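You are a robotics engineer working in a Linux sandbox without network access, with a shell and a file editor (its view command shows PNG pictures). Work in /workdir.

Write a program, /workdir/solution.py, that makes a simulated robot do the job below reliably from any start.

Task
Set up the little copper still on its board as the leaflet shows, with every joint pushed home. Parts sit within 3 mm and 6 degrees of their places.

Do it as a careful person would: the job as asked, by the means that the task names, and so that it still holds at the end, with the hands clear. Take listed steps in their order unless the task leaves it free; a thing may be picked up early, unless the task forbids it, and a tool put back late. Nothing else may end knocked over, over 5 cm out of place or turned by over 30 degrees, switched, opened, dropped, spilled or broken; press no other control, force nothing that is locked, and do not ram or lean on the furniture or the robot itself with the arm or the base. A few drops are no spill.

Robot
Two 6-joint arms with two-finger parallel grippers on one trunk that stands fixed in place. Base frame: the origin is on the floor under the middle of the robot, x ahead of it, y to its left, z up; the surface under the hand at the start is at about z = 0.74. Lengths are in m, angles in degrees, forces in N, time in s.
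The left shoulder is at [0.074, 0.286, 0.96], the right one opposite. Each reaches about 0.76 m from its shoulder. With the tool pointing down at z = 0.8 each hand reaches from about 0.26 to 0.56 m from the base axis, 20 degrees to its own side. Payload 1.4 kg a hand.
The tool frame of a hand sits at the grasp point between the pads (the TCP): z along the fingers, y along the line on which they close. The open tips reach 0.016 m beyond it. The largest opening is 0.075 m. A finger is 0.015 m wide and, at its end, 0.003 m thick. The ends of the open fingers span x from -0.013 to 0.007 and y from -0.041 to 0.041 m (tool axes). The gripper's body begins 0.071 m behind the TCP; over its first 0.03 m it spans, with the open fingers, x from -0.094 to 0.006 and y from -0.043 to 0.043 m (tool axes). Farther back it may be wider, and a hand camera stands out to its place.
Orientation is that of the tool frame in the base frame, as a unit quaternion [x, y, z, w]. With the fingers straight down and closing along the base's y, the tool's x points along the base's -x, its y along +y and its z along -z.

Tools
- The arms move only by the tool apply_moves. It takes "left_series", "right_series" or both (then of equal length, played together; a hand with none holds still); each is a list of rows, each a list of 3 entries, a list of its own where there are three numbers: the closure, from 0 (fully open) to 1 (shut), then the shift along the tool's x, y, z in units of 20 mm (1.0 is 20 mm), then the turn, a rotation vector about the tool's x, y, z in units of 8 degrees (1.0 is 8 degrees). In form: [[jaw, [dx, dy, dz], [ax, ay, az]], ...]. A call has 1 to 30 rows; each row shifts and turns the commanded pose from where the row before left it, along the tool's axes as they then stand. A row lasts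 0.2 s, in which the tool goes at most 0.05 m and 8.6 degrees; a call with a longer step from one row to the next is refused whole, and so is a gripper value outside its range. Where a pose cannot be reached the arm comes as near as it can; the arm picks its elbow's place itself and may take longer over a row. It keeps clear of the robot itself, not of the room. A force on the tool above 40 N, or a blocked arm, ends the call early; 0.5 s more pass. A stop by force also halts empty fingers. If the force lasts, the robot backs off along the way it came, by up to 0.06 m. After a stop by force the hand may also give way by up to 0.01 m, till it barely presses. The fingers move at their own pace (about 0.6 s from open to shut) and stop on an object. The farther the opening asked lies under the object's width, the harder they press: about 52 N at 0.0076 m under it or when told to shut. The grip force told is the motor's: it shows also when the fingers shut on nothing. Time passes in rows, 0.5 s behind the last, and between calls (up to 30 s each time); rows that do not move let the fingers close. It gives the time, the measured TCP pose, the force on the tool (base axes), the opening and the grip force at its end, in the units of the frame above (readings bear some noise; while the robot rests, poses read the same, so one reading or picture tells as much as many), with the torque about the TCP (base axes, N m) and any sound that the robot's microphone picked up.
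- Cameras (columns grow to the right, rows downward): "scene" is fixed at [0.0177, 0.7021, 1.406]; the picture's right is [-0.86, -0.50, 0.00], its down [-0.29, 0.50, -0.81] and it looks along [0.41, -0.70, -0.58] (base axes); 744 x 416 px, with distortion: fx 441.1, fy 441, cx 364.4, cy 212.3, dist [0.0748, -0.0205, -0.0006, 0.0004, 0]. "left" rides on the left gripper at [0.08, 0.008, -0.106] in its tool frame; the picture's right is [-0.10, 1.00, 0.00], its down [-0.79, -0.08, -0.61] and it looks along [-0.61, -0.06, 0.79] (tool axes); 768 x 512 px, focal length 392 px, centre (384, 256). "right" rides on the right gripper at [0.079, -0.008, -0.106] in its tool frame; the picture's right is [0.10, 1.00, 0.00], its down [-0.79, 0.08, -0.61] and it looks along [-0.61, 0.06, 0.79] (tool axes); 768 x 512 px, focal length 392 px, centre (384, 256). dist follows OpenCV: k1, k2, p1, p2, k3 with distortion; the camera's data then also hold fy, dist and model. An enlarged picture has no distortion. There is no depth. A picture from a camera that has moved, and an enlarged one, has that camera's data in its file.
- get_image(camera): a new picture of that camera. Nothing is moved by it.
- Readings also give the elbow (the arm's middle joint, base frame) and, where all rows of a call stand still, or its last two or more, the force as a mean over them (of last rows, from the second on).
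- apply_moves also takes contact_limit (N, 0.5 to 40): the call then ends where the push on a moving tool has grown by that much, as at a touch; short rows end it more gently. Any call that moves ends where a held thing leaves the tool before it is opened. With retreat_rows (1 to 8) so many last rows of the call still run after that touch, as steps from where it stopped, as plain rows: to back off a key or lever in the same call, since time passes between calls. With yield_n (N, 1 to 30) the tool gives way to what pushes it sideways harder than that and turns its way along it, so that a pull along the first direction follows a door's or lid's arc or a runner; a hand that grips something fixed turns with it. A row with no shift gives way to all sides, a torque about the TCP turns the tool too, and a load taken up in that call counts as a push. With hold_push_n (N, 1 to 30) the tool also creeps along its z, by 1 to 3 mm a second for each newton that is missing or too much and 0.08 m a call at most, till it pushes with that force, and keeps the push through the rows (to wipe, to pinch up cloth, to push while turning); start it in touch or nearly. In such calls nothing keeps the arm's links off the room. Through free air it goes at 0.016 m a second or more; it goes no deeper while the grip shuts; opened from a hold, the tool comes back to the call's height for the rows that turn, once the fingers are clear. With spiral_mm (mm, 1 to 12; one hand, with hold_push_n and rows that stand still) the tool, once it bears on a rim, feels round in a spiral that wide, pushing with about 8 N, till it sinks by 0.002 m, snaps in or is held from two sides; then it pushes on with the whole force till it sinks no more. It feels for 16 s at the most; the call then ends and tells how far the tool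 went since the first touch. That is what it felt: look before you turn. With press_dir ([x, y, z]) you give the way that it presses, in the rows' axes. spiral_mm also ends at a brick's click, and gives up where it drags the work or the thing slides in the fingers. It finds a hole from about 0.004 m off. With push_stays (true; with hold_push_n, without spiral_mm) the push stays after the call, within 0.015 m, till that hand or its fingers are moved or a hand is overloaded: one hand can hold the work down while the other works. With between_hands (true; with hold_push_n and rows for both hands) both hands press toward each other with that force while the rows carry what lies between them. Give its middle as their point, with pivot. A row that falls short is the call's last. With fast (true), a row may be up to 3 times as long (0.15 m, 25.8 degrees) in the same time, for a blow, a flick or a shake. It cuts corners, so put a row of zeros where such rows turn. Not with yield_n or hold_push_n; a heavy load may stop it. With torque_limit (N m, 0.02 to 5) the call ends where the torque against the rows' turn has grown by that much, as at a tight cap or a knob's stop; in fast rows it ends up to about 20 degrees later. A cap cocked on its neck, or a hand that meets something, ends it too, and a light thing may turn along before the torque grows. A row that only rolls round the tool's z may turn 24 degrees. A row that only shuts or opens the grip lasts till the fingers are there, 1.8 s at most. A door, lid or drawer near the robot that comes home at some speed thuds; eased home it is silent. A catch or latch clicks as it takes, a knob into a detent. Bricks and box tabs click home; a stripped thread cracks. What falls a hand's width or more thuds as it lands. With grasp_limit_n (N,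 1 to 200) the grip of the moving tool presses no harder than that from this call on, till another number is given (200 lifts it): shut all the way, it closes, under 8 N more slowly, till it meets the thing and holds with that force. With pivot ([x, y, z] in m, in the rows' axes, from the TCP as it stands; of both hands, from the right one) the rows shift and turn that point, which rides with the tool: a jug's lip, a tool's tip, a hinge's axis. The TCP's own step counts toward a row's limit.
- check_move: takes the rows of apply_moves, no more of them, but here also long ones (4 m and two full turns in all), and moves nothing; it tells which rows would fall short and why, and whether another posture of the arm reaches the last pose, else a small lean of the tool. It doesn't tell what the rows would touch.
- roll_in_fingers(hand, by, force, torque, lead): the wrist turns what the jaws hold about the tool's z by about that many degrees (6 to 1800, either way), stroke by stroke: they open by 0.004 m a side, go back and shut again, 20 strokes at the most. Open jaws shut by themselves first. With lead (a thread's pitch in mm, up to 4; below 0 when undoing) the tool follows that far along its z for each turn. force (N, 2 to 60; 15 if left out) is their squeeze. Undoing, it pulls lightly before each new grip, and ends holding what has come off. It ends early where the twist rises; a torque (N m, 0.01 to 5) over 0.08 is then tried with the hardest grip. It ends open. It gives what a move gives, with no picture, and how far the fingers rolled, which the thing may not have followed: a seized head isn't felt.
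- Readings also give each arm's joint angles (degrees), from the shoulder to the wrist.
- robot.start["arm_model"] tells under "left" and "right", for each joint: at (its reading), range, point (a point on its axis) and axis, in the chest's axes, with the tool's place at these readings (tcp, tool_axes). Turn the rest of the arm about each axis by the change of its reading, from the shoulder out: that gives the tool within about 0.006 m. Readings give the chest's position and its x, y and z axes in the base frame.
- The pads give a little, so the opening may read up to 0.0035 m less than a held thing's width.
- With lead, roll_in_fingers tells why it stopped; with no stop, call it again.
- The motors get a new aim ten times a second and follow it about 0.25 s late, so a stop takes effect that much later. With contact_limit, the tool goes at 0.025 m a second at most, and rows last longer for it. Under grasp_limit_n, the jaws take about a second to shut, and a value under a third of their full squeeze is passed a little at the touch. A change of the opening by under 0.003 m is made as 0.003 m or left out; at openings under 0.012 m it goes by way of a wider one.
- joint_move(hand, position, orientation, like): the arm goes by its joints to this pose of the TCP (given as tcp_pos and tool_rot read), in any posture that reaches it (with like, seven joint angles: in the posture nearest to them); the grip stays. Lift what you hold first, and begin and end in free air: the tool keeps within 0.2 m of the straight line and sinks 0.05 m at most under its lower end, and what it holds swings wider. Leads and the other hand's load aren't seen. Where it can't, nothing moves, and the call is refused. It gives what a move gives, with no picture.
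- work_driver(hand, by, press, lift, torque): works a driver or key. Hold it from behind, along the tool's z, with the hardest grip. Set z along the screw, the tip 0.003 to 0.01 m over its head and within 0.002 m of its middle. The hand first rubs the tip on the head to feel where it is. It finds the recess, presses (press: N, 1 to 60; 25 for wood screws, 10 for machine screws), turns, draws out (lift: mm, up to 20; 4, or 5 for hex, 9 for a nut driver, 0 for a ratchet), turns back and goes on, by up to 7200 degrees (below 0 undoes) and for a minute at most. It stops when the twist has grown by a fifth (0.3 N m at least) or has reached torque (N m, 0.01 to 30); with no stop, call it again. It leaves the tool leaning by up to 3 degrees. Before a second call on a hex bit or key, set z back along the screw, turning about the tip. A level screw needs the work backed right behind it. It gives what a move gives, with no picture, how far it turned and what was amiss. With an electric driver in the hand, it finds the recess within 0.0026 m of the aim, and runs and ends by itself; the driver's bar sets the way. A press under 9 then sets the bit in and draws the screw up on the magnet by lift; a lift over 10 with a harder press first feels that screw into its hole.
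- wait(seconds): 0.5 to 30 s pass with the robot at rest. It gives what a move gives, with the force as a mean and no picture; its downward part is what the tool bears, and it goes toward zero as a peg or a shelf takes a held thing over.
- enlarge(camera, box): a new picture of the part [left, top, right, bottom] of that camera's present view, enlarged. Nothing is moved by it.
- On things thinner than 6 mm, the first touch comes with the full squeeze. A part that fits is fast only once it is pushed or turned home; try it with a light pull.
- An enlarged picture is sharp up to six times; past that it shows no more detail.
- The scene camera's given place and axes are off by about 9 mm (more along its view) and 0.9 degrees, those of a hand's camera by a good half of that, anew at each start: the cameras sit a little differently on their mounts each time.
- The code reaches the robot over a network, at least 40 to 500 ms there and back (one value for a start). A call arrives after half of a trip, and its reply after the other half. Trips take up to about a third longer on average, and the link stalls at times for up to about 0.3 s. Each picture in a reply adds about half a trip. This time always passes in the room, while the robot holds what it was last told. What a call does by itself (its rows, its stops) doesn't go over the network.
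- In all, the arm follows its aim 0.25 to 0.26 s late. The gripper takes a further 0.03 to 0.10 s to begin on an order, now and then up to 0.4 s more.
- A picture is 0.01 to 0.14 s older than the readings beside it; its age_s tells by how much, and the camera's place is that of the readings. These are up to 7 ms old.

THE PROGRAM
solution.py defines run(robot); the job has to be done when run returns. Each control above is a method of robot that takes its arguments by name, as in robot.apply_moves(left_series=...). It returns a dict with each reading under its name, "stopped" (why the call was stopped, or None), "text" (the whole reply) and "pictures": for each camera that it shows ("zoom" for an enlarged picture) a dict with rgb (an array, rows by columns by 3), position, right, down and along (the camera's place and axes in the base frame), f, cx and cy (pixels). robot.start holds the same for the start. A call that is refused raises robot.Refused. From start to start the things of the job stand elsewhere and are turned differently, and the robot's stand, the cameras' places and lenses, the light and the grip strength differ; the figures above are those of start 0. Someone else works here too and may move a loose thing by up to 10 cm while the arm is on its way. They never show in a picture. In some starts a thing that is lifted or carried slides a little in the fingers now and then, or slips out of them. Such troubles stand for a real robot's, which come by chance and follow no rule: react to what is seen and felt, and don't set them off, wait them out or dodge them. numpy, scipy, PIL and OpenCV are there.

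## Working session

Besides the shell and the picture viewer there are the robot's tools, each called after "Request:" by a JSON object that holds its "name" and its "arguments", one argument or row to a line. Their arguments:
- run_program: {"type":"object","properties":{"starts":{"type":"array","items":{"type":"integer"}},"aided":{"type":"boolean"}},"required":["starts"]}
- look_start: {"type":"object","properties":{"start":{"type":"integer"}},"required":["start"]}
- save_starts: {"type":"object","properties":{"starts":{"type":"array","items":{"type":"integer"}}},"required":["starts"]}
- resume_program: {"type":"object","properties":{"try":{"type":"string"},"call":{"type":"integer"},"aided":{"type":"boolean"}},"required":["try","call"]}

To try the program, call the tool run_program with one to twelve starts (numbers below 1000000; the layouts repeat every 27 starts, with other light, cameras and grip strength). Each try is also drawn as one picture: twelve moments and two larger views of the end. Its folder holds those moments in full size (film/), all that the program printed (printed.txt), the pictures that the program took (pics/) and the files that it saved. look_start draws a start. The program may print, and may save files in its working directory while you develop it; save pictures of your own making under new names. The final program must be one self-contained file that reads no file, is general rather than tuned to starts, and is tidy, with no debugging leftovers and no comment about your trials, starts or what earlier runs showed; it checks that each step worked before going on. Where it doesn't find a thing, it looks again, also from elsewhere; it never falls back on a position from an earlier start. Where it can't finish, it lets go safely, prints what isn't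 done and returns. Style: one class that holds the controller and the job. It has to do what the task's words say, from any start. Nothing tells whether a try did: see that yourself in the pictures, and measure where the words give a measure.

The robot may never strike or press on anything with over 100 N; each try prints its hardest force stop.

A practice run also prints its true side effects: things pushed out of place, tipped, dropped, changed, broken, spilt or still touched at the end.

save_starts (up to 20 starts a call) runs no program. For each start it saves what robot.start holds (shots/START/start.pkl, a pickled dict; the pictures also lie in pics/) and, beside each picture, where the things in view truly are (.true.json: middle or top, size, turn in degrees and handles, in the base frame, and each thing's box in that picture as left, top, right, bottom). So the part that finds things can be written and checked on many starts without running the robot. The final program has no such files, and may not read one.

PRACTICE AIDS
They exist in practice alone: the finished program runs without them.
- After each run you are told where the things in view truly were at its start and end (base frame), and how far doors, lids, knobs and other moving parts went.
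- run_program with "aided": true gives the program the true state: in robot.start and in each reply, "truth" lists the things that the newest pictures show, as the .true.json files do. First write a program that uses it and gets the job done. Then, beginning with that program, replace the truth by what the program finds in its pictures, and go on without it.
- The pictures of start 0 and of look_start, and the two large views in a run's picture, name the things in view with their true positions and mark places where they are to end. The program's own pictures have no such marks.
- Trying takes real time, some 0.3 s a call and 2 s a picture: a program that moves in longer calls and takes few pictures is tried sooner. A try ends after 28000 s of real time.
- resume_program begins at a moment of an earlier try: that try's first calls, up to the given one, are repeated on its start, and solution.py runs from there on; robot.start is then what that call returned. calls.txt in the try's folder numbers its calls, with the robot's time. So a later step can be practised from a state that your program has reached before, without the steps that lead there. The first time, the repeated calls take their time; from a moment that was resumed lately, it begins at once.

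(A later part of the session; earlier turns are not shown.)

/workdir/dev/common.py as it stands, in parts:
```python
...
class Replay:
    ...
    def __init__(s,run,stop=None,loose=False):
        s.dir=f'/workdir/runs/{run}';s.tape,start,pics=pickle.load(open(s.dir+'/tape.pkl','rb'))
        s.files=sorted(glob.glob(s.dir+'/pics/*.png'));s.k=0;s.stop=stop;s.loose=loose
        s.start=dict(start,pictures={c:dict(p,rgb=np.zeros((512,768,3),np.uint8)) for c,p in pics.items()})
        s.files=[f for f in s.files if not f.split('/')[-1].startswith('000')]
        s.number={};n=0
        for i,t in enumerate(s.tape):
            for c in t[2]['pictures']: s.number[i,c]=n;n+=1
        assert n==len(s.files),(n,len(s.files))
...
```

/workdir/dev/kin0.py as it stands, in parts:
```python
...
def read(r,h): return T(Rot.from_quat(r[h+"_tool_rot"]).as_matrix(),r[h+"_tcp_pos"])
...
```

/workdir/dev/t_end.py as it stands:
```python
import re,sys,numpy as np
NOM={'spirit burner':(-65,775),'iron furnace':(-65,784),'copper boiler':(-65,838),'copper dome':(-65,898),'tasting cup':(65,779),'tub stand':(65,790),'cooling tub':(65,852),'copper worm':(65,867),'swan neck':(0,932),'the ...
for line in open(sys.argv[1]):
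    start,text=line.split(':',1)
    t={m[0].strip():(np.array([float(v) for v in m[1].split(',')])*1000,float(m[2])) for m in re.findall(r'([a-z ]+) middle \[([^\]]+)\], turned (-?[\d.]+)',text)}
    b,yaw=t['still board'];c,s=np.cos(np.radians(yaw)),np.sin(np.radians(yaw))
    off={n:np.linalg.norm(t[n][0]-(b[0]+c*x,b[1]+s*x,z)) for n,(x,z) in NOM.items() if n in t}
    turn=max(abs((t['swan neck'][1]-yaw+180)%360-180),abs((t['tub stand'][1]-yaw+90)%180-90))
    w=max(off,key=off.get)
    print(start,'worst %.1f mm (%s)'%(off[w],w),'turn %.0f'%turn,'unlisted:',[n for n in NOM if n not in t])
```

Request:
{"name": "run_program", "arguments": {
  "starts": [8001,8002,8003,8004,8005,8006,8007,8008,8009,8010]
}}

```text
start 8001: the program ran to its end; ended at 1169 s after 786 calls; force stops 0; side effects: none; picture: runs/042_start8001/film.png
truly, at the start (base frame, m): still board middle [0.471, 0.024, 0.754], turned 93.0 degrees; spirit burner middle [0.374, 0.258, 0.758], turned -58.0 degrees; iron furnace middle [0.293, 0.142, 0.766], turned 149.0 degrees; copper boiler middle [0.57, 0.45, 0.778], turned 121.0 degrees; herb sieve middle [0.383, 0.46, 0.756], turned 177.0 degrees; copper dome middle [0.417, 0.354, 0.77], turned 118.0 degrees; tasting cup middle [0.469, -0.523, 0.761], turned -150.0 degrees; tub stand middle [0.274, -0.535, 0.772], turned 79.0 degrees; cooling tub middle [0.53, -0.214, 0.778], turned -118.0 degrees; copper worm middle [0.487, -0.342, 0.781], turned 115.0 degrees; swan neck middle [0.311, -0.329, 0.782], turned 152.0 degrees; thermometer middle [0.397, -0.446, 0.752], turned -57.0 degrees; thermometer holder middle [0.33, -0.425, 0.749], turned -90.0 degrees; pipe holder middle [0.311, -0.329, 0.759], turned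 152.0 degrees
truly, at the end (base frame, m): still board middle [0.471, 0.024, 0.754], turned 93.0 degrees; spirit burner middle [0.474, -0.041, 0.775], turned -86.0 degrees; iron furnace middle [0.475, -0.041, 0.784], turned 115.0 degrees; copper boiler middle [0.474, -0.04, 0.838], turned 65.0 degrees; copper dome middle [0.474, -0.041, 0.898], turned 70.0 degrees; tasting cup middle [0.467, 0.089, 0.779], turned -72.0 degrees; tub stand middle [0.468, 0.09, 0.79], turned -87.0 degrees; cooling tub middle [0.468, 0.089, 0.852], turned -89.0 degrees; copper worm middle [0.467, 0.089, 0.867], turned 169.0 degrees; swan neck middle [0.47, 0.024, 0.932], turned 93.0 degrees; thermometer middle [0.473, -0.02, 0.968], turned 1.0 degrees; thermometer holder middle [0.33, -0.425, 0.749], turned -90.0 degrees; pipe holder middle [0.312, -0.329, 0.759], turned 152.0 degrees
The still is set up.

start 8002: the program ran to its end; ended at 1176 s after 800 calls; force stops 0; side effects: none; picture: runs/042_start8002/film.png
truly, at the start (base frame, m): still board middle [0.337, -0.113, 0.754], turned 72.0 degrees; spirit burner middle [0.499, 0.052, 0.758], turned 32.0 degrees; iron furnace middle [0.422, 0.186, 0.766], turned 155.0 degrees; copper boiler middle [0.621, 0.184, 0.778], turned -83.0 degrees; herb sieve middle [0.286, 0.177, 0.756], turned -112.0 degrees; copper dome middle [0.554, 0.293, 0.77], turned 89.0 degrees; tasting cup middle [0.552, -0.387, 0.761], turned -164.0 degrees; tub stand middle [0.609, -0.609, 0.772], turned -66.0 degrees; cooling tub middle [0.505, -0.21, 0.778], turned -166.0 degrees; copper worm middle [0.225, -0.468, 0.781], turned 101.0 degrees; swan neck middle [0.321, -0.344, 0.782], turned -150.0 degrees; thermometer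 middle [0.395, -0.583, 0.752], turned 86.0 degrees; pipe holder middle [0.322, -0.343, 0.759], turned -150.0 degrees; thermometer holder middle [0.33, -0.525, 0.749], turned -90.0 degrees
truly, at the end (base frame, m): still board middle [0.337, -0.113, 0.754], turned 72.0 degrees; spirit burner middle [0.317, -0.174, 0.775], turned 0.0 degrees; iron furnace middle [0.318, -0.175, 0.784], turned 112.0 degrees; copper boiler middle [0.317, -0.174, 0.838], turned -137.0 degrees; copper dome middle [0.317, -0.175, 0.898], turned 35.0 degrees; tasting cup middle [0.359, -0.052, 0.779], turned -110.0 degrees; tub stand middle [0.358, -0.052, 0.79], turned 72.0 degrees; cooling tub middle [0.359, -0.052, 0.852], turned -141.0 degrees; copper worm middle [0.358, -0.052, 0.867], turned -172.0 degrees; swan neck middle [0.338, -0.113, 0.932], turned 71.0 degrees; thermometer middle [0.323, -0.155, 0.968], turned 155.0 degrees; thermometer holder middle [0.33, -0.525, 0.749], turned -90.0 degrees; pipe holder middle [0.322, -0.343, 0.759], turned -150.0 degrees
The still is set up.

start 8003: the program ran to its end; ended at 1297 s after 924 calls; force stops 0; side effects: none; picture: runs/042_start8003/film.png
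truly, at the start (base frame, m): still board middle [0.361, -0.036, 0.754], turned 83.0 degrees; spirit burner middle [0.379, 0.149, 0.758], turned -17.0 degrees; iron furnace middle [0.455, 0.377, 0.766], turned -164.0 degrees; copper boiler middle [0.569, 0.137, 0.778], turned -93.0 degrees; herb sieve middle [0.518, 0.251, 0.756], turned 22.0 degrees; copper dome middle [0.534, -0.116, 0.77], turned 38.0 degrees; tasting cup middle [0.533, -0.528, 0.761], turned 60.0 degrees; tub stand middle [0.278, -0.251, 0.772], turned -17.0 degrees; cooling tub middle [0.506, -0.235, 0.778], turned 164.0 degrees; copper worm middle [0.613, -0.571, 0.781], turned -44.0 degrees; swan neck middle [0.495, -0.404, 0.782], turned -169.0 degrees; thermometer middle [0.266, -0.333, 0.752], turned 26.0 degrees; thermometer holder middle [0.33, -0.525, 0.749], turned -90.0 degrees; pipe holder middle [0.496, -0.404, 0.759], turned -169.0 degrees
truly, at the end (base frame, m): still board middle [0.361, -0.036, 0.754], turned 83.0 degrees; spirit burner middle [0.353, -0.101, 0.775], turned -56.0 degrees; iron furnace middle [0.353, -0.101, 0.784], turned 132.0 degrees; copper boiler middle [0.353, -0.102, 0.838], turned -131.0 degrees; copper dome middle [0.353, -0.102, 0.898], turned 53.0 degrees; tasting cup middle [0.369, 0.029, 0.779], turned 132.0 degrees; tub stand middle [0.369, 0.028, 0.79], turned 83.0 degrees; cooling tub middle [0.369, 0.028, 0.852], turned -159.0 degrees; copper worm middle [0.369, 0.028, 0.867], turned 35.0 degrees; swan neck middle [0.361, -0.036, 0.932], turned 83.0 degrees; thermometer middle [0.356, -0.079, 0.968], turned 52.0 degrees; thermometer holder middle [0.33, -0.525, 0.749], turned -90.0 degrees
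The still is set up.

start 8004: the program ran to its end; ended at 1250 s after 942 calls; force stops 0; side effects: none; picture: runs/042_start8004/film.png
truly, at the start (base frame, m): still board middle [0.518, -0.049, 0.754], turned 1.0 degrees; spirit burner middle [0.74, 0.385, 0.758], turned 133.0 degrees; iron furnace middle [0.31, 0.161, 0.766], turned -163.0 degrees; copper boiler middle [0.565, 0.295, 0.778], turned -63.0 degrees; herb sieve middle [0.437, 0.134, 0.756], turned 174.0 degrees; copper dome middle [0.371, 0.355, 0.77], turned -118.0 degrees; tasting cup middle [0.476, -0.353, 0.761], turned -79.0 degrees; tub stand middle [0.664, -0.237, 0.772], turned 159.0 degrees; cooling tub middle [0.536, 0.09, 0.778], turned -146.0 degrees; copper worm middle [0.305, -0.305, 0.781], turned -102.0 degrees; swan neck middle [0.473, -0.276, 0.782], turned -172.0 degrees; thermometer middle [0.318, -0.02, 0.752], turned 177.0 degrees; thermometer holder middle [0.38, -0.375, 0.749], turned -90.0 degrees; pipe holder middle [0.473, -0.275, 0.759], turned -172.0 degrees
truly, at the end (base frame, m): still board middle [0.518, -0.049, 0.754], turned 1.0 degrees; spirit burner middle [0.454, -0.051, 0.775], turned 89.0 degrees; iron furnace middle [0.453, -0.051, 0.784], turned 166.0 degrees; copper boiler middle [0.455, -0.051, 0.838], turned -103.0 degrees; copper dome middle [0.454, -0.051, 0.898], turned -169.0 degrees; tasting cup middle [0.583, -0.049, 0.779], turned -42.0 degrees; tub stand middle [0.583, -0.048, 0.79], turned -179.0 degrees; cooling tub middle [0.583, -0.048, 0.852], turned -170.0 degrees; copper worm middle [0.583, -0.048, 0.867], turned -96.0 degrees; swan neck middle [0.519, -0.049, 0.932], turned 1.0 degrees; thermometer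 middle [0.475, -0.051, 0.968], turned 156.0 degrees; thermometer holder middle [0.38, -0.375, 0.749], turned -90.0 degrees
The still is set up.

start 8005: the program ran to its end; ended at 1064 s after 759 calls; force stops 0; side effects: none; picture: runs/042_start8005/film.png
truly, at the start (base frame, m): still board middle [0.411, 0.003, 0.754], turned -152.0 degrees; spirit burner middle [0.348, 0.193, 0.758], turned 35.0 degrees; iron furnace middle [0.335, 0.308, 0.766], turned -8.0 degrees; copper boiler middle [0.544, 0.224, 0.778], turned -97.0 degrees; herb sieve middle [0.502, 0.527, 0.756], turned 55.0 degrees; copper dome middle [0.518, 0.362, 0.77], turned 37.0 degrees; tasting cup middle [0.65, -0.312, 0.761], turned -7.0 degrees; tub stand middle [0.545, -0.183, 0.772], turned 13.0 degrees; cooling tub middle [0.452, -0.493, 0.778], turned 159.0 degrees; copper worm middle [0.304, -0.213, 0.781], turned -50.0 degrees; swan neck middle [0.449, -0.279, 0.782], turned -171.0 degrees; thermometer middle [0.391, -0.164, 0.752], turned 116.0 degrees; pipe holder middle [0.45, -0.279, 0.759], turned -171.0 degrees; thermometer holder middle [0.38, -0.375, 0.749], turned -90.0 degrees
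truly, at the end (base frame, m): still board middle [0.411, 0.003, 0.754], turned -152.0 degrees; spirit burner middle [0.468, 0.034, 0.775], turned 28.0 degrees; iron furnace middle [0.468, 0.033, 0.784], turned -41.0 degrees; copper boiler middle [0.469, 0.033, 0.838], turned -122.0 degrees; copper dome middle [0.469, 0.034, 0.898], turned -3.0 degrees; tasting cup middle [0.354, -0.029, 0.779], turned 41.0 degrees; tub stand middle [0.354, -0.028, 0.79], turned 28.0 degrees; cooling tub middle [0.355, -0.029, 0.852], turned -126.0 degrees; copper worm middle [0.355, -0.028, 0.867], turned -24.0 degrees; swan neck middle [0.411, 0.003, 0.932], turned -151.0 degrees; thermometer middle [0.449, 0.023, 0.968], turned 131.0 degrees; thermometer holder middle [0.38, -0.375, 0.749], turned -90.0 degrees
The still is set up.

start 8006: the program ran to its end; ended at 1033 s after 728 calls; force stops 0; side effects: none; picture: runs/042_start8006/film.png
truly, at the start (base frame, m): still board middle [0.38, -0.13, 0.754], turned -89.0 degrees; spirit burner middle [0.386, 0.375, 0.758], turned -119.0 degrees; iron furnace middle [0.446, 0.251, 0.766], turned -1.0 degrees; copper boiler middle [0.513, 0.119, 0.778], turned -81.0 degrees; herb sieve middle [0.201, 0.35, 0.756], turned -59.0 degrees; copper dome middle [0.211, 0.229, 0.77], turned -155.0 degrees; tasting cup middle [0.313, -0.349, 0.761], turned -167.0 degrees; tub stand middle [0.22, -0.154, 0.772], turned 22.0 degrees; cooling tub middle [0.544, -0.235, 0.778], turned -69.0 degrees; copper worm middle [0.193, -0.446, 0.781], turned -43.0 degrees; swan neck middle [0.353, -0.455, 0.782], turned 171.0 degrees; thermometer middle [0.472, -0.376, 0.752], turned -87.0 degrees; pipe holder middle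 [0.354, -0.455, 0.759], turned 171.0 degrees; thermometer holder middle [0.28, -0.525, 0.749], turned -90.0 degrees; leaflet middle [0.725, -0.209, 0.873], turned -89.0 degrees
truly, at the end (base frame, m): still board middle [0.38, -0.13, 0.754], turned -89.0 degrees; spirit burner middle [0.38, -0.065, 0.775], turned -180.0 degrees; iron furnace middle [0.379, -0.065, 0.784], turned -38.0 degrees; copper boiler middle [0.379, -0.067, 0.838], turned -107.0 degrees; copper dome middle [0.379, -0.066, 0.898], turned 77.0 degrees; tasting cup middle [0.381, -0.194, 0.779], turned -134.0 degrees; tub stand middle [0.381, -0.195, 0.79], turned 90.0 degrees; cooling tub middle [0.381, -0.195, 0.852], turned -57.0 degrees; copper worm middle [0.381, -0.195, 0.867], turned 19.0 degrees; swan neck middle [0.38, -0.131, 0.932], turned -89.0 degrees; thermometer middle [0.379, -0.088, 0.968], turned -45.0 degrees; thermometer holder middle [0.28, -0.525, 0.749], turned -90.0 degrees; pipe holder middle [0.354, -0.455, 0.759], turned 171.0 degrees
The still is set up.

start 8007: the program ran to its end; ended at 1179 s after 792 calls; force stops 0; side effects: none; picture: runs/042_start8007/film.png
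truly, at the start (base frame, m): still board middle [0.475, 0.03, 0.754], turned -90.0 degrees; spirit burner middle [0.501, 0.444, 0.758], turned -22.0 degrees; iron furnace middle [0.396, 0.305, 0.766], turned -14.0 degrees; copper boiler middle [0.556, 0.231, 0.778], turned 180.0 degrees; herb sieve middle [0.37, 0.455, 0.756], turned -171.0 degrees; copper dome middle [0.523, 0.538, 0.77], turned 0.0 degrees; tasting cup middle [0.316, -0.25, 0.761], turned -102.0 degrees; tub stand middle [0.315, 0.15, 0.772], turned -96.0 degrees; cooling tub middle [0.607, -0.075, 0.778], turned 164.0 degrees; copper worm middle [0.478, -0.344, 0.781], turned 39.0 degrees; swan neck middle [0.462, -0.253, 0.782], turned -171.0 degrees; thermometer middle [0.333, -0.052, 0.752], turned -136.0 degrees; pipe holder middle [0.463, -0.253, 0.759], turned -171.0 degrees; thermometer holder middle [0.38, -0.375, 0.749], turned -90.0 degrees
truly, at the end (base frame, m): still board middle [0.475, 0.03, 0.754], turned -90.0 degrees; spirit burner middle [0.475, 0.094, 0.775], turned -71.0 degrees; iron furnace middle [0.476, 0.094, 0.784], turned -49.0 degrees; copper boiler middle [0.475, 0.094, 0.838], turned 158.0 degrees; copper dome middle [0.475, 0.095, 0.898], turned -51.0 degrees; tasting cup middle [0.475, -0.035, 0.779], turned -80.0 degrees; tub stand middle [0.475, -0.035, 0.79], turned -90.0 degrees; cooling tub middle [0.474, -0.035, 0.852], turned 177.0 degrees; copper worm middle [0.475, -0.035, 0.867], turned 80.0 degrees; swan neck middle [0.475, 0.029, 0.932], turned -90.0 degrees; thermometer middle [0.475, 0.073, 0.968], turned -112.0 degrees; thermometer holder middle [0.38, -0.375, 0.749], turned -90.0 degrees
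The still is set up.

start 8008: the program ran to its end; ended at 1228 s after 848 calls; force stops 0; side effects: none; picture: runs/042_start8008/film.png
truly, at the start (base frame, m): still board middle [0.475, -0.034, 0.754], turned -8.0 degrees; spirit burner middle [0.413, 0.186, 0.758], turned -138.0 degrees; iron furnace middle [0.394, 0.382, 0.766], turned 166.0 degrees; copper boiler middle [0.563, 0.319, 0.778], turned -126.0 degrees; herb sieve middle [0.543, 0.467, 0.756], turned -116.0 degrees; copper dome middle [0.564, 0.121, 0.77], turned -43.0 degrees; tasting cup middle [0.33, -0.308, 0.761], turned 168.0 degrees; tub stand middle [0.684, 0.006, 0.772], turned -79.0 degrees; cooling tub middle [0.515, -0.476, 0.778], turned 95.0 degrees; copper worm middle [0.363, -0.198, 0.781], turned -37.0 degrees; swan neck middle [0.636, -0.294, 0.782], turned 146.0 degrees; thermometer middle [0.505, -0.344, 0.752], turned -133.0 degrees; thermometer holder middle [0.43, -0.425, 0.749], turned -90.0 degrees; pipe holder middle [0.637, -0.295, 0.759], turned 146.0 degrees
truly, at the end (base frame, m): still board middle [0.476, -0.034, 0.754], turned -8.0 degrees; spirit burner middle [0.411, -0.025, 0.775], turned -163.0 degrees; iron furnace middle [0.412, -0.025, 0.784], turned 106.0 degrees; copper boiler middle [0.412, -0.026, 0.838], turned -175.0 degrees; copper dome middle [0.412, -0.025, 0.898], turned -63.0 degrees; tasting cup middle [0.54, -0.043, 0.779], turned -157.0 degrees; tub stand middle [0.54, -0.043, 0.79], turned 172.0 degrees; cooling tub middle [0.54, -0.043, 0.852], turned 144.0 degrees; copper worm middle [0.54, -0.043, 0.867], turned -30.0 degrees; swan neck middle [0.477, -0.034, 0.932], turned -8.0 degrees; thermometer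 middle [0.433, -0.028, 0.968], turned -96.0 degrees; thermometer holder middle [0.43, -0.425, 0.749], turned -90.0 degrees
The still is set up.

start 8009: the program ran to its end; ended at 1359 s after 777 calls; force stops 0; side effects: none; picture: runs/042_start8009/film.png
truly, at the start (base frame, m): still board middle [0.471, -0.004, 0.754], turned 79.0 degrees; spirit burner middle [0.267, -0.02, 0.758], turned -140.0 degrees; iron furnace middle [0.335, -0.265, 0.766], turned 114.0 degrees; copper boiler middle [0.436, 0.362, 0.778], turned -98.0 degrees; herb sieve middle [0.326, 0.255, 0.756], turned -91.0 degrees; copper dome middle [0.412, 0.232, 0.77], turned -173.0 degrees; tasting cup middle [0.503, -0.2, 0.761], turned -69.0 degrees; tub stand middle [0.53, -0.552, 0.772], turned 51.0 degrees; cooling tub middle [0.522, -0.338, 0.778], turned -160.0 degrees; copper worm middle [0.377, -0.621, 0.781], turned 130.0 degrees; swan neck middle [0.328, -0.493, 0.782], turned -177.0 degrees; thermometer middle [0.172, -0.502, 0.752], turned 169.0 degrees; thermometer holder middle [0.28, -0.575, 0.749], turned -90.0 degrees; pipe holder middle [0.329, -0.493, 0.759], turned -177.0 degrees
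truly, at the end (base frame, m): still board middle [0.471, -0.004, 0.754], turned 79.0 degrees; spirit burner middle [0.458, -0.067, 0.775], turned -168.0 degrees; iron furnace middle [0.459, -0.067, 0.784], turned 136.0 degrees; copper boiler middle [0.46, -0.067, 0.838], turned -143.0 degrees; copper dome middle [0.46, -0.068, 0.898], turned 152.0 degrees; tasting cup middle [0.483, 0.06, 0.779], turned -43.0 degrees; tub stand middle [0.484, 0.06, 0.79], turned 79.0 degrees; cooling tub middle [0.484, 0.059, 0.852], turned -112.0 degrees; copper worm middle [0.484, 0.059, 0.867], turned -144.0 degrees; swan neck middle [0.472, -0.004, 0.932], turned 79.0 degrees; thermometer middle [0.464, -0.046, 0.968], turned -134.0 degrees; thermometer holder middle [0.28, -0.575, 0.749], turned -90.0 degrees; pipe holder middle [0.329, -0.493, 0.759], turned -177.0 degrees
The still is set up.

start 8010: the program ran to its end; ended at 1064 s after 783 calls; force stops 0; side effects: none; picture: runs/042_start8010/film.png
truly, at the start (base frame, m): still board middle [0.427, -0.093, 0.754], turned -92.0 degrees; spirit burner middle [0.43, 0.215, 0.758], turned -72.0 degrees; iron furnace middle [0.305, 0.149, 0.766], turned -118.0 degrees; copper boiler middle [0.367, 0.417, 0.778], turned -60.0 degrees; herb sieve middle [0.586, 0.188, 0.756], turned -103.0 degrees; copper dome middle [0.426, 0.12, 0.77], turned -93.0 degrees; tasting cup middle [0.605, -0.473, 0.761], turned -94.0 degrees; tub stand middle [0.463, -0.411, 0.772], turned -46.0 degrees; cooling tub middle [0.581, 0.04, 0.778], turned -79.0 degrees; copper worm middle [0.561, -0.257, 0.781], turned -29.0 degrees; swan neck middle [0.384, -0.279, 0.782], turned 177.0 degrees; thermometer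 middle [0.532, -0.531, 0.752], turned -58.0 degrees; pipe holder middle [0.385, -0.279, 0.759], turned 177.0 degrees; thermometer holder middle [0.33, -0.475, 0.749], turned -90.0 degrees
truly, at the end (base frame, m): still board middle [0.427, -0.094, 0.754], turned -92.0 degrees; spirit burner middle [0.429, -0.029, 0.775], turned -105.0 degrees; iron furnace middle [0.429, -0.028, 0.784], turned -141.0 degrees; copper boiler middle [0.429, -0.029, 0.838], turned -123.0 degrees; copper dome middle [0.429, -0.029, 0.898], turned -107.0 degrees; tasting cup middle [0.424, -0.159, 0.779], turned -56.0 degrees; tub stand middle [0.425, -0.158, 0.79], turned 89.0 degrees; cooling tub middle [0.425, -0.157, 0.852], turned -107.0 degrees; copper worm middle [0.425, -0.158, 0.867], turned -9.0 degrees; swan neck middle [0.427, -0.094, 0.932], turned -92.0 degrees; thermometer middle [0.428, -0.051, 0.968], turned 6.0 degrees; thermometer holder middle [0.33, -0.475, 0.749], turned -90.0 degrees
The still is set up.
```

```bash
cd /workdir; cat > /tmp/end042.txt <<'EOF'
8001: still board middle [0.471, 0.024, 0.754], turned 93.0 degrees; spirit burner middle [0.474, -0.041, 0.775], turned -86.0 degrees; iron furnace middle [0.475, -0.041, 0.784], turned 115.0 degrees; copper boiler middle [0.474, -0.04, 0.838], turned 65.0 degrees; copper dome middle [0.474, -0.041, 0.898], turned 70.0 degrees; tasting cup middle [0.467, 0.089, 0.779], turned -72.0 degrees; tub stand middle [0.468, 0.09, 0.79], turned -87.0 degrees; cooling tub middle [0.468, 0.089, 0.852], turned -89.0 degrees; copper worm middle [0.467, 0.089, 0.867], turned 169.0 degrees; swan neck middle [0.47, 0.024, 0.932], turned 93.0 degrees; thermometer middle [0.473, -0.02, 0.968], turned 1.0 degrees
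8002: still board middle [0.337, -0.113, 0.754], turned 72.0 degrees; spirit burner middle [0.317, -0.174, 0.775], turned 0.0 degrees; iron furnace middle [0.318, -0.175, 0.784], turned 112.0 degrees; copper boiler middle [0.317, -0.174, 0.838], turned -137.0 degrees; copper dome middle [0.317, -0.175, 0.898], turned 35.0 degrees; tasting cup middle [0.359, -0.052, 0.779], turned -110.0 degrees; tub stand middle [0.358, -0.052, 0.79], turned 72.0 degrees; cooling tub middle [0.359, -0.052, 0.852], turned -141.0 degrees; copper worm middle [0.358, -0.052, 0.867], turned -172.0 degrees; swan neck middle [0.338, -0.113, 0.932], turned 71.0 degrees; thermometer middle [0.323, -0.155, 0.968], turned 155.0 degrees
8003: still board middle [0.361, -0.036, 0.754], turned 83.0 degrees; spirit burner middle [0.353, -0.101, 0.775], turned -56.0 degrees; iron furnace middle [0.353, -0.101, 0.784], turned 132.0 degrees; copper boiler middle [0.353, -0.102, 0.838], turned -131.0 degrees; copper dome middle [0.353, -0.102, 0.898], turned 53.0 degrees; tasting cup middle [0.369, 0.029, 0.779], turned 132.0 degrees; tub stand middle [0.369, 0.028, 0.79], turned 83.0 degrees; cooling tub middle [0.369, 0.028, 0.852], turned -159.0 degrees; copper worm middle [0.369, 0.028, 0.867], turned 35.0 degrees; swan neck middle [0.361, -0.036, 0.932], turned 83.0 degrees; thermometer middle [0.356, -0.079, 0.968], turned 52.0 degrees
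8004: still board middle [0.518, -0.049, 0.754], turned 1.0 degrees; spirit burner middle [0.454, -0.051, 0.775], turned 89.0 degrees; iron furnace middle [0.453, -0.051, 0.784], turned 166.0 degrees; copper boiler middle [0.455, -0.051, 0.838], turned -103.0 degrees; copper dome middle [0.454, -0.051, 0.898], turned -169.0 degrees; tasting cup middle [0.583, -0.049, 0.779], turned -42.0 degrees; tub stand middle [0.583, -0.048, 0.79], turned -179.0 degrees; cooling tub middle [0.583, -0.048, 0.852], turned -170.0 degrees; copper worm middle [0.583, -0.048, 0.867], turned -96.0 degrees; swan neck middle [0.519, -0.049, 0.932], turned 1.0 degrees; thermometer middle [0.475, -0.051, 0.968], turned 156.0 degrees
8005: still board middle [0.411, 0.003, 0.754], turned -152.0 degrees; spirit burner middle [0.468, 0.034, 0.775], turned 28.0 degrees; iron furnace middle [0.468, 0.033, 0.784], turned -41.0 degrees; copper boiler middle [0.469, 0.033, 0.838], turned -122.0 degrees; copper dome middle [0.469, 0.034, 0.898], turned -3.0 degrees; tasting cup middle [0.354, -0.029, 0.779], turned 41.0 degrees; tub stand middle [0.354, -0.028, 0.79], turned 28.0 degrees; cooling tub middle [0.355, -0.029, 0.852], turned -126.0 degrees; copper worm middle [0.355, -0.028, 0.867], turned -24.0 degrees; swan neck middle [0.411, 0.003, 0.932], turned -151.0 degrees; thermometer middle [0.449, 0.023, 0.968], turned 131.0 degrees
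8006: still board middle [0.38, -0.13, 0.754], turned -89.0 degrees; spirit burner middle [0.38, -0.065, 0.775], turned -180.0 degrees; iron furnace middle [0.379, -0.065, 0.784], turned -38.0 degrees; copper boiler middle [0.379, -0.067, 0.838], turned -107.0 degrees; copper dome middle [0.379, -0.066, 0.898], turned 77.0 degrees; tasting cup middle [0.381, -0.194, 0.779], turned -134.0 degrees; tub stand middle [0.381, -0.195, 0.79], turned 90.0 degrees; cooling tub middle [0.381, -0.195, 0.852], turned -57.0 degrees; copper worm middle [0.381, -0.195, 0.867], turned 19.0 degrees; swan neck middle [0.38, -0.131, 0.932], turned -89.0 degrees; thermometer middle [0.379, -0.088, 0.968], turned -45.0 degrees
8007: still board middle [0.475, 0.03, 0.754], turned -90.0 degrees; spirit burner middle [0.475, 0.094, 0.775], turned -71.0 degrees; iron furnace middle [0.476, 0.094, 0.784], turned -49.0 degrees; copper boiler middle [0.475, 0.094, 0.838], turned 158.0 degrees; copper dome middle [0.475, 0.095, 0.898], turned -51.0 degrees; tasting cup middle [0.475, -0.035, 0.779], turned -80.0 degrees; tub stand middle [0.475, -0.035, 0.79], turned -90.0 degrees; cooling tub middle [0.474, -0.035, 0.852], turned 177.0 degrees; copper worm middle [0.475, -0.035, 0.867], turned 80.0 degrees; swan neck middle [0.475, 0.029, 0.932], turned -90.0 degrees; thermometer middle [0.475, 0.073, 0.968], turned -112.0 degrees
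8008: still board middle [0.476, -0.034, 0.754], turned -8.0 degrees; spirit burner middle [0.411, -0.025, 0.775], turned -163.0 degrees; iron furnace middle [0.412, -0.025, 0.784], turned 106.0 degrees; copper boiler middle [0.412, -0.026, 0.838], turned -175.0 degrees; copper dome middle [0.412, -0.025, 0.898], turned -63.0 degrees; tasting cup middle [0.54, -0.043, 0.779], turned -157.0 degrees; tub stand middle [0.54, -0.043, 0.79], turned 172.0 degrees; cooling tub middle [0.54, -0.043, 0.852], turned 144.0 degrees; copper worm middle [0.54, -0.043, 0.867], turned -30.0 degrees; swan neck middle [0.477, -0.034, 0.932], turned -8.0 degrees; thermometer middle [0.433, -0.028, 0.968], turned -96.0 degrees
8009: still board middle [0.471, -0.004, 0.754], turned 79.0 degrees; spirit burner middle [0.458, -0.067, 0.775], turned -168.0 degrees; iron furnace middle [0.459, -0.067, 0.784], turned 136.0 degrees; copper boiler middle [0.46, -0.067, 0.838], turned -143.0 degrees; copper dome middle [0.46, -0.068, 0.898], turned 152.0 degrees; tasting cup middle [0.483, 0.06, 0.779], turned -43.0 degrees; tub stand middle [0.484, 0.06, 0.79], turned 79.0 degrees; cooling tub middle [0.484, 0.059, 0.852], turned -112.0 degrees; copper worm middle [0.484, 0.059, 0.867], turned -144.0 degrees; swan neck middle [0.472, -0.004, 0.932], turned 79.0 degrees; thermometer middle [0.464, -0.046, 0.968], turned -134.0 degrees
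8010: still board middle [0.427, -0.094, 0.754], turned -92.0 degrees; spirit burner middle [0.429, -0.029, 0.775], turned -105.0 degrees; iron furnace middle [0.429, -0.028, 0.784], turned -141.0 degrees; copper boiler middle [0.429, -0.029, 0.838], turned -123.0 degrees; copper dome middle [0.429, -0.029, 0.898], turned -107.0 degrees; tasting cup middle [0.424, -0.159, 0.779], turned -56.0 degrees; tub stand middle [0.425, -0.158, 0.79], turned 89.0 degrees; cooling tub middle [0.425, -0.157, 0.852], turned -107.0 degrees; copper worm middle [0.425, -0.158, 0.867], turned -9.0 degrees; swan neck middle [0.427, -0.094, 0.932], turned -92.0 degrees; thermometer middle [0.428, -0.051, 0.968], turned 6.0 degrees
EOF
cd dev; python3 t_end.py /tmp/end042.txt; cat t_waits.py; python3 t_waits.py 042; ls ../runs/042_start8001; ls ../runs/042_start8001/pics | head -5; ls ../runs/042_start8001/pics | wc -l; sed -n 100,112p ../runs/042_start8001/calls.txt | cut -c1-200
```

```text
8001 worst 1.2 mm (tub stand) turn 0 unlisted: []
8002 worst 2.1 mm (tasting cup) turn 1 unlisted: []
8003 worst 1.5 mm (copper boiler) turn 0 unlisted: []
8004 worst 2.2 mm (copper boiler) turn 0 unlisted: []
8005 worst 2.0 mm (cooling tub) turn 1 unlisted: []
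8006 worst 2.0 mm (copper boiler) turn 1 unlisted: []
8007 worst 1.4 mm (iron furnace) turn 0 unlisted: []
8008 worst 1.1 mm (copper boiler) turn 0 unlisted: []
8009 worst 1.6 mm (copper boiler) turn 0 unlisted: []
8010 worst 2.0 mm (cooling tub) turn 1 unlisted: []
import sys,glob
for d in sorted(glob.glob('/workdir/runs/%s_*'%sys.argv[1])):
    rows=[l.split() for l in open(d+'/calls.txt')]
    out=[]
    for i,r in enumerate(rows):
        if r[3]=='wait':
            out.append('%s@%.0f(%.1f)'%(r[0],float(r[1]),float(r[1])-float(rows[i-1][1])))
    print(d[-9:],len(out),' '.join(out))
start8001 12 61@141(1.2) 130@237(1.1) 208@336(1.1) 275@446(1.1) 334@523(1.2) 390@597(1.2) 452@684(1.2) 516@775(1.1) 530@807(3.7) 588@887(1.1) 649@982(1.1) 719@1080(1.2)
start8002 12 63@138(1.0) 142@269(1.1) 227@386(1.1) 273@461(1.7) 305@511(1.1) 363@594(1.1) 427@667(1.0) 498@758(1.1) 550@836(1.1) 607@908(1.1) 674@1006(1.0) 737@1097(1.0)
start8003 15 64@139(1.1) 126@235(1.1) 130@243(1.6) 167@306(1.0) 227@383(1.0) 280@455(1.7) 316@507(1.0) 374@586(1.0) 438@666(1.1) 502@750(1.1) 568@842(1.1) 643@929(1.1) 729@1036(1.1) 747@1087(1.0) 817@1182(1.0)
start8004 13 64@137(1.1) 133@226(1.0) 210@324(1.1) 280@417(1.1) 341@492(1.1) 417@578(1.0) 479@656(1.1) 590@767(1.9) 658@856(1.0) 722@937(1.1) 784@1037(1.1) 801@1075(1.1) 876@1168(1.1)
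start8005 11 62@138(1.0) 126@230(1.1) 187@306(1.1) 240@375(1.1) 335@505(1.1) 399@587(1.1) 468@668(1.1) 528@749(1.0) 591@832(1.1) 651@918(1.1) 702@986(1.1)
start8006 11 61@135(1.0) 121@220(1.1) 184@298(1.0) 242@376(1.1) 308@462(1.1) 368@536(1.0) 428@610(1.1) 490@696(1.1) 547@778(1.1) 613@875(1.0) 665@951(1.1)
start8007 12 59@142(1.1) 144@260(1.1) 199@338(1.1) 261@421(1.9) 293@479(1.2) 359@569(1.2) 422@654(1.2) 485@738(1.2) 548@830(1.1) 620@925(1.2) 677@1017(1.1) 732@1096(1.2)
start8008 13 64@145(1.2) 85@187(1.1) 138@267(1.1) 204@349(1.1) 268@435(1.1) 328@517(1.1) 398@607(1.1) 485@716(1.1) 558@815(1.1) 626@904(1.1) 696@1007(1.1) 714@1046(1.1) 783@1140(1.2)
start8009 11 62@160(1.4) 122@262(1.3) 179@353(1.3) 238@455(1.4) 299@551(1.4) 369@658(1.3) 453@788(1.3) 518@899(1.4) 580@998(1.3) 643@1117(1.3) 711@1247(1.4)
start8010 11 62@137(1.1) 121@224(1.1) 182@299(1.1) 247@390(1.1) 311@467(1.1) 375@543(1.1) 461@646(1.1) 520@725(1.1) 584@806(1.1) 661@908(1.0) 722@987(1.1)
calls.txt
film
film.png
pics
printed.txt
solution.py
000_left.json
000_left.png
000_right.json
000_right.png
000_scene.json
544
100 193.7 s apply_moves
101 194.8 s apply_moves
102 195.8 s apply_moves
103 196.8 s apply_moves
104 197.9 s apply_moves
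105 199.1 s apply_moves
106 200.4 s apply_moves
107 201.6 s apply_moves
108 201.8 s get_image
109 202.0 s get_image
110 202.4 s enlarge
111 202.6 s enlarge
112 204.0 s apply_moves
```

```bash
cd /workdir; ls runs/042_start8001/pics | sed -n 300,316p; cat > dev/t_sieve.py <<'EOF'
import sys,glob,os,cv2,numpy as np
tiles=[]
for d in sorted(glob.glob('/workdir/runs/%s_*'%sys.argv[1])):
    rows=[l.split() for l in open(d+'/calls.txt')]
    waits=[int(r[0]) for r in rows if r[3]=='wait']
    ens=[int(r[0]) for r in rows if r[3]=='enlarge']
    # groups of enlarged pictures between two waits: a seating has many
    groups=[[e for e in ens if a<e<b] for a,b in zip(waits,waits[1:]+[9999])]
    print(d[-4:],[(w,len(g)) for w,g in zip(waits,groups)])
EOF
python3 dev/t_sieve.py 042
```

```text
470_right.png
471_left.json
471_left.png
472_zoom.json
472_zoom.png
473_zoom.json
473_zoom.png
476_right.json
476_right.png
477_left.json
477_left.png
478_zoom.json
478_zoom.png
479_zoom.json
479_zoom.png
485_right.json
485_right.png
8001 [(61, 10), (130, 12), (208, 10), (275, 8), (334, 8), (390, 8), (452, 8), (516, 2), (530, 8), (588, 10), (649, 10), (719, 12)]
8002 [(63, 11), (142, 11), (227, 8), (273, 3), (305, 8), (363, 10), (427, 10), (498, 8), (550, 10), (607, 10), (674, 10), (737, 12)]
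8003 [(64, 8), (126, 0), (130, 3), (167, 8), (227, 8), (280, 3), (316, 8), (374, 8), (438, 8), (502, 10), (568, 12), (643, 14), (729, 0), (747, 10), (817, 18)]
8004 [(64, 10), (133, 10), (210, 8), (280, 8), (341, 10), (417, 8), (479, 18), (590, 10), (658, 8), (722, 8), (784, 0), (801, 12), (876, 12)]
8005 [(62, 10), (126, 8), (187, 8), (240, 13), (335, 10), (399, 10), (468, 10), (528, 8), (591, 8), (651, 8), (702, 10)]
8006 [(61, 8), (121, 10), (184, 8), (242, 8), (308, 8), (368, 8), (428, 10), (490, 8), (547, 8), (613, 8), (665, 12)]
8007 [(59, 14), (144, 8), (199, 12), (261, 3), (293, 10), (359, 8), (422, 10), (485, 10), (548, 12), (620, 8), (677, 8), (732, 12)]
8008 [(64, 0), (85, 8), (138, 10), (204, 10), (268, 8), (328, 10), (398, 14), (485, 10), (558, 10), (626, 10), (696, 0), (714, 10), (783, 12)]
8009 [(62, 8), (122, 8), (179, 8), (238, 8), (299, 10), (369, 12), (453, 8), (518, 8), (580, 8), (643, 8), (711, 12)]
8010 [(62, 8), (121, 10), (182, 10), (247, 10), (311, 10), (375, 12), (461, 8), (520, 10), (584, 12), (661, 10), (722, 12)]
```

```bash
cd /workdir; cat > dev/t_sieve.py <<'EOF'
import sys,glob,os,cv2,numpy as np
tiles=[]
def tile(p,label,w=300,h=240):
    im=cv2.imread(p);s=min(w/im.shape[1],h/im.shape[0]);im=cv2.resize(im,None,fx=s,fy=s,interpolation=cv2.INTER_AREA)
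    t=np.zeros((h,w,3),np.uint8);t[:im.shape[0],:im.shape[1]]=im[:h,:w]
    cv2.putText(t,label,(4,16),0,0.5,(0,255,255),2);return t
for d in sorted(glob.glob('/workdir/runs/%s_*'%sys.argv[1])):
    rows=[l.split() for l in open(d+'/calls.txt')]
    waits=[int(r[0]) for r in rows if r[3]=='wait']
    ens=[int(r[0]) for r in rows if r[3]=='enlarge']
    groups=[[e for e in ens if a<e<b] for a,b in zip(waits,waits[1:]+[9999])]
    pairs=[[e for e in g if e+1 in g] for g in groups]
    seats=[p for p in pairs if len(p)>=3]
    e=seats[7][-1]
    print(d[-4:],len(seats),e)
    tiles+=[tile(d+'/pics/%03d_zoom.png'%(e+k),'%s #%d'%(d[-4:],e+k)) for k in (0,1)]
while len(tiles)%4: tiles.append(0*tiles[0])
cv2.imwrite('/tmp/sieve.png',np.vstack([np.hstack(tiles[i:i+4]) for i in range(0,len(tiles),4)]))
EOF
python3 dev/t_sieve.py 042
```

```text
8001 11 575[ WARN:0@0.009] global loadsave.cpp:275 findDecoder imread_('/workdir/runs/042_start8001/pics/575_zoom.png'): can't open/read file: check file path/integrity
Traceback (most recent call last):
  File "/workdir/dev/t_sieve.py", line 16, in <module>
    tiles+=[tile(d+'/pics/%03d_zoom.png'%(e+k),'%s #%d'%(d[-4:],e+k)) for k in (0,1)]
            ~~~~^^^^^^^^^^^^^^^^^^^^^^^^^^^^^^^^^^^^^^^^^^^^^^^^^^^^^
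  File "/workdir/dev/t_sieve.py", line 4, in tile
    im=cv2.imread(p);s=min(w/im.shape[1],h/im.shape[0]);im=cv2.resize(im,None,fx=s,fy=s,interpolation=cv2.INTER_AREA)
                             ^^^^^^^^
AttributeError: 'NoneType' object has no attribute 'shape'
```

```bash
cd /workdir; for s in 8001 8003 8009; do ls runs/042_start$s/pics | tail -3; done; sed -n 570,578p runs/042_start8001/calls.txt; ls runs/042_start8001/pics | grep "^57"; ls runs/042_start8001/film
```

```text
835_zoom.png
836_zoom.json
836_zoom.png
975_zoom.png
976_zoom.json
976_zoom.png
828_zoom.png
829_zoom.json
829_zoom.png
570 857.5 s enlarge
571 859.0 s apply_moves
572 861.2 s apply_moves
573 861.3 s get_image
574 861.6 s get_image
575 862.0 s enlarge
576 862.2 s enlarge
577 870.1 s apply_moves
578 871.2 s apply_moves
571_right.json
571_right.png
572_left.json
572_left.png
573_zoom.json
573_zoom.png
574_zoom.json
574_zoom.png
00_0s.png
01_45s.png
02_72s.png
03_143s.png
04_204s.png
05_261s.png
06_379s.png
07_481s.png
08_667s.png
09_919s.png
10_1021s.png
11_1169s.png
```

```bash
cd /workdir; python3 - <<'EOF'
s=open('dev/t_sieve.py').read()
s=s.replace("    tiles+=[tile(d+'/pics/%03d_zoom.png'%(e+k),","    zs=sorted(glob.glob(d+'/pics/*_zoom.png'),key=lambda p:int(os.path.basename(p).split('_')[0]));assert len(zs)==len(ens)\n    tiles+=[tile(zs[ens.index(e+k)],")
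open('dev/t_sieve.py','w').write(s)
EOF
python3 dev/t_sieve.py 042
```

```text
8001 11 575
8002 11 595
8003 11 629
8004 12 645
8005 11 577
8006 11 535
8007 11 609
8008 11 610
8009 11 563
8010 11 572
```

View /tmp/sieve.png

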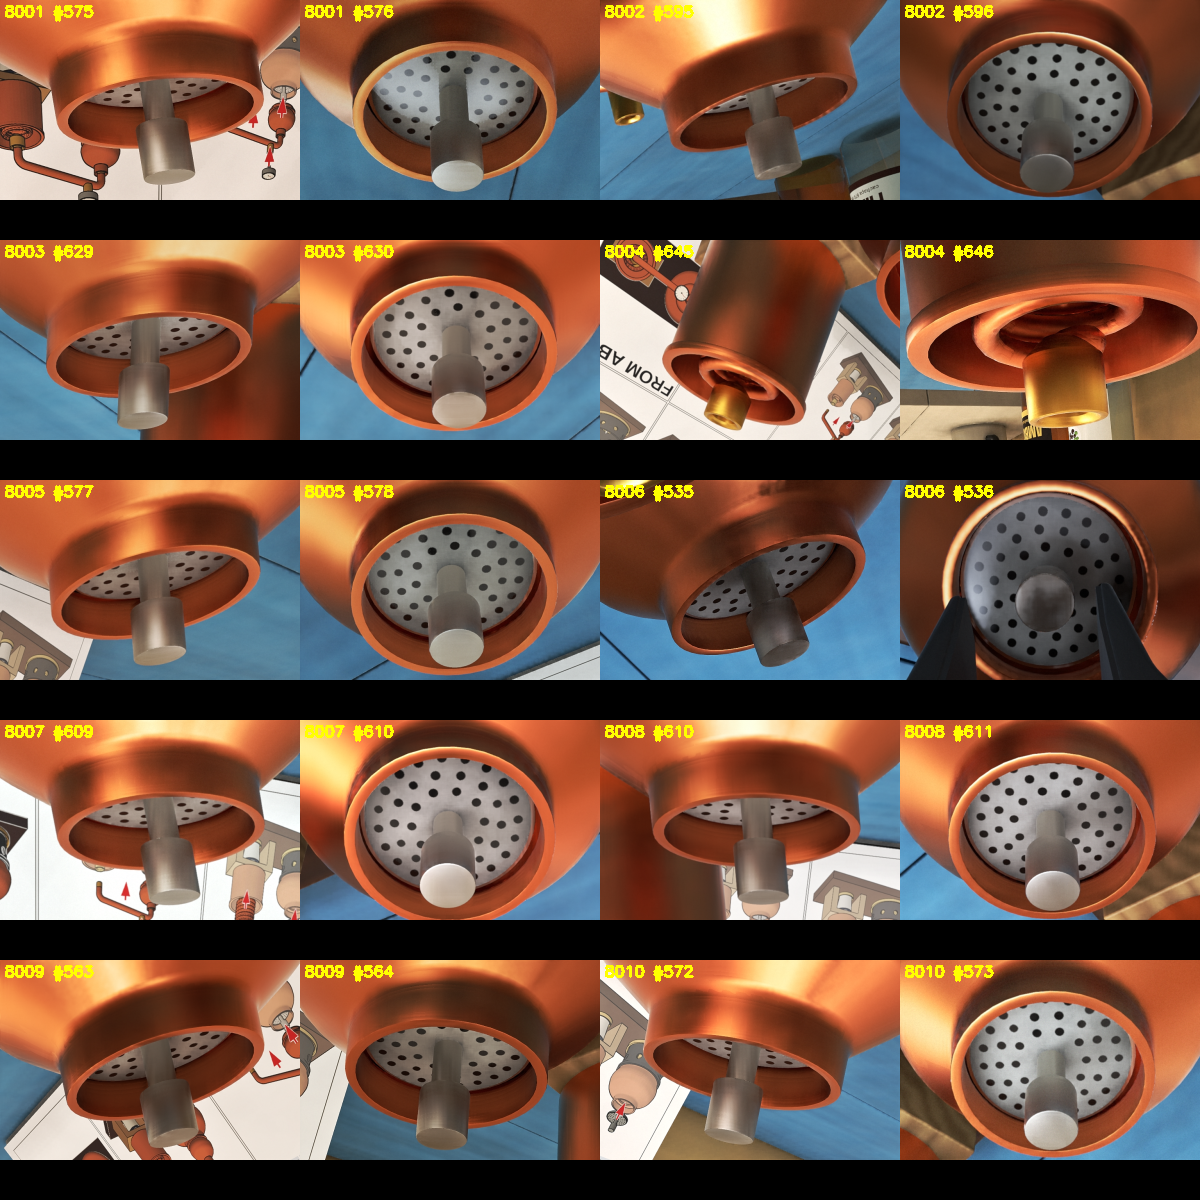

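```bash
cd /workdir; cat > dev/t_pics.py <<'EOF'
import sys,glob,os,cv2,numpy as np
# t_pics.py run_start call call ... | a-b : sheet of the pictures of these calls
d='/workdir/runs/'+sys.argv[1]
rows=[l.split() for l in open(d+'/calls.txt')]
calls=[int(r[0]) for r in rows if r[3] in('enlarge','get_image')]
pics=sorted([p for p in glob.glob(d+'/pics/*.png') if not os.path.basename(p).startswith('000')],key=lambda p:int(os.path.basename(p).split('_')[0]))
if len(pics)!=len(calls):
    by={}
    for p in pics: by.setdefault(int(os.path.basename(p).split('_')[0]),[]).append(p)
    pics=[v[0] for k,v in sorted(by.items())]
assert len(pics)==len(calls),(len(pics),len(calls))
want=[]
for a in sys.argv[2:]:
    want+=[c for c in calls if int(a.split('-')[0])<=c<=int(a.split('-')[-1])]
W,H=(300,200) if len(want)>9 else (400,267);n=4 if len(want)>9 else 3
tiles=[]
for c in want:
    p=pics[calls.index(c)];im=cv2.imread(p);s=min(W/im.shape[1],H/im.shape[0]);im=cv2.resize(im,None,fx=s,fy=s,interpolation=cv2.INTER_AREA)[::-1,::-1]
    t=np.zeros((H,W,3),np.uint8);t[:im.shape[0],:im.shape[1]]=im[:H,:W]
    cv2.putText(t,'%d %s'%(c,p.split('_')[-1][:-4]),(4,16),0,0.5,(0,255,255),2);tiles.append(t)
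while len(tiles)%n: tiles.append(0*tiles[0])
cv2.imwrite('/tmp/pics.png',np.vstack([np.hstack(tiles[i:i+n]) for i in range(0,len(tiles),n)]))
print(want)
EOF
awk '$1>=479 && $1<=660 {printf "%s:%s%s ", $1, substr($4,1,1), ($4=="wait"?"AIT":"")}' runs/042_start8004/calls.txt; echo; python3 dev/t_pics.py 042_start8004 500-600
```

```text
479:wAIT 480:a 481:g 482:a 483:a 484:a 485:a 486:a 487:a 488:a 489:a 490:g 491:g 492:e 493:e 494:a 495:a 496:a 497:g 498:g 499:e 500:e 501:a 502:a 503:a 504:a 505:a 506:g 507:g 508:e 509:e 510:a 511:a 512:a 513:a 514:a 515:a 516:a 517:a 518:g 519:g 520:e 521:e 522:a 523:a 524:a 525:a 526:a 527:a 528:a 529:a 530:a 531:a 532:a 533:a 534:a 535:g 536:g 537:e 538:e 539:a 540:a 541:a 542:a 543:a 544:a 545:g 546:g 547:e 548:e 549:a 550:a 551:a 552:a 553:a 554:a 555:a 556:a 557:a 558:a 559:a 560:a 561:g 562:g 563:e 564:e 565:a 566:a 567:a 568:a 569:g 570:g 571:e 572:e 573:a 574:a 575:a 576:a 577:a 578:a 579:a 580:a 581:a 582:a 583:a 584:a 585:a 586:g 587:g 588:e 589:e 590:wAIT 591:a 592:a 593:a 594:a 595:a 596:a 597:a 598:a 599:a 600:a 601:a 602:a 603:g 604:g 605:e 606:e 607:a 608:a 609:a 610:g 611:g 612:e 613:e 614:a 615:a 616:a 617:a 618:a 619:a 620:a 621:a 622:a 623:g 624:g 625:e 626:e 627:a 628:a 629:a 630:a 631:a 632:a 633:a 634:a 635:a 636:a 637:g 638:g 639:e 640:e 641:a 642:a 643:g 644:g 645:e 646:e 647:a 648:a 649:a 650:g 651:a 652:a 653:g 654:a 655:a 656:a 657:a 658:wAIT 659:a 660:g 
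[500, 506, 507, 508, 509, 518, 519, 520, 521, 535, 536, 537, 538, 545, 546, 547, 548, 561, 562, 563, 564, 569, 570, 571, 572, 586, 587, 588, 589]
```

```bash
cd /workdir; python3 dev/t_pics.py 042_start8004 492 493 508 509 520 521 537 538 547 548 563 564 571 572 588 589 612 613 625 626 639 640 645 646
```

```text
[492, 493, 508, 509, 520, 521, 537, 538, 547, 548, 563, 564, 571, 572, 588, 589, 612, 613, 625, 626, 639, 640, 645, 646]
```

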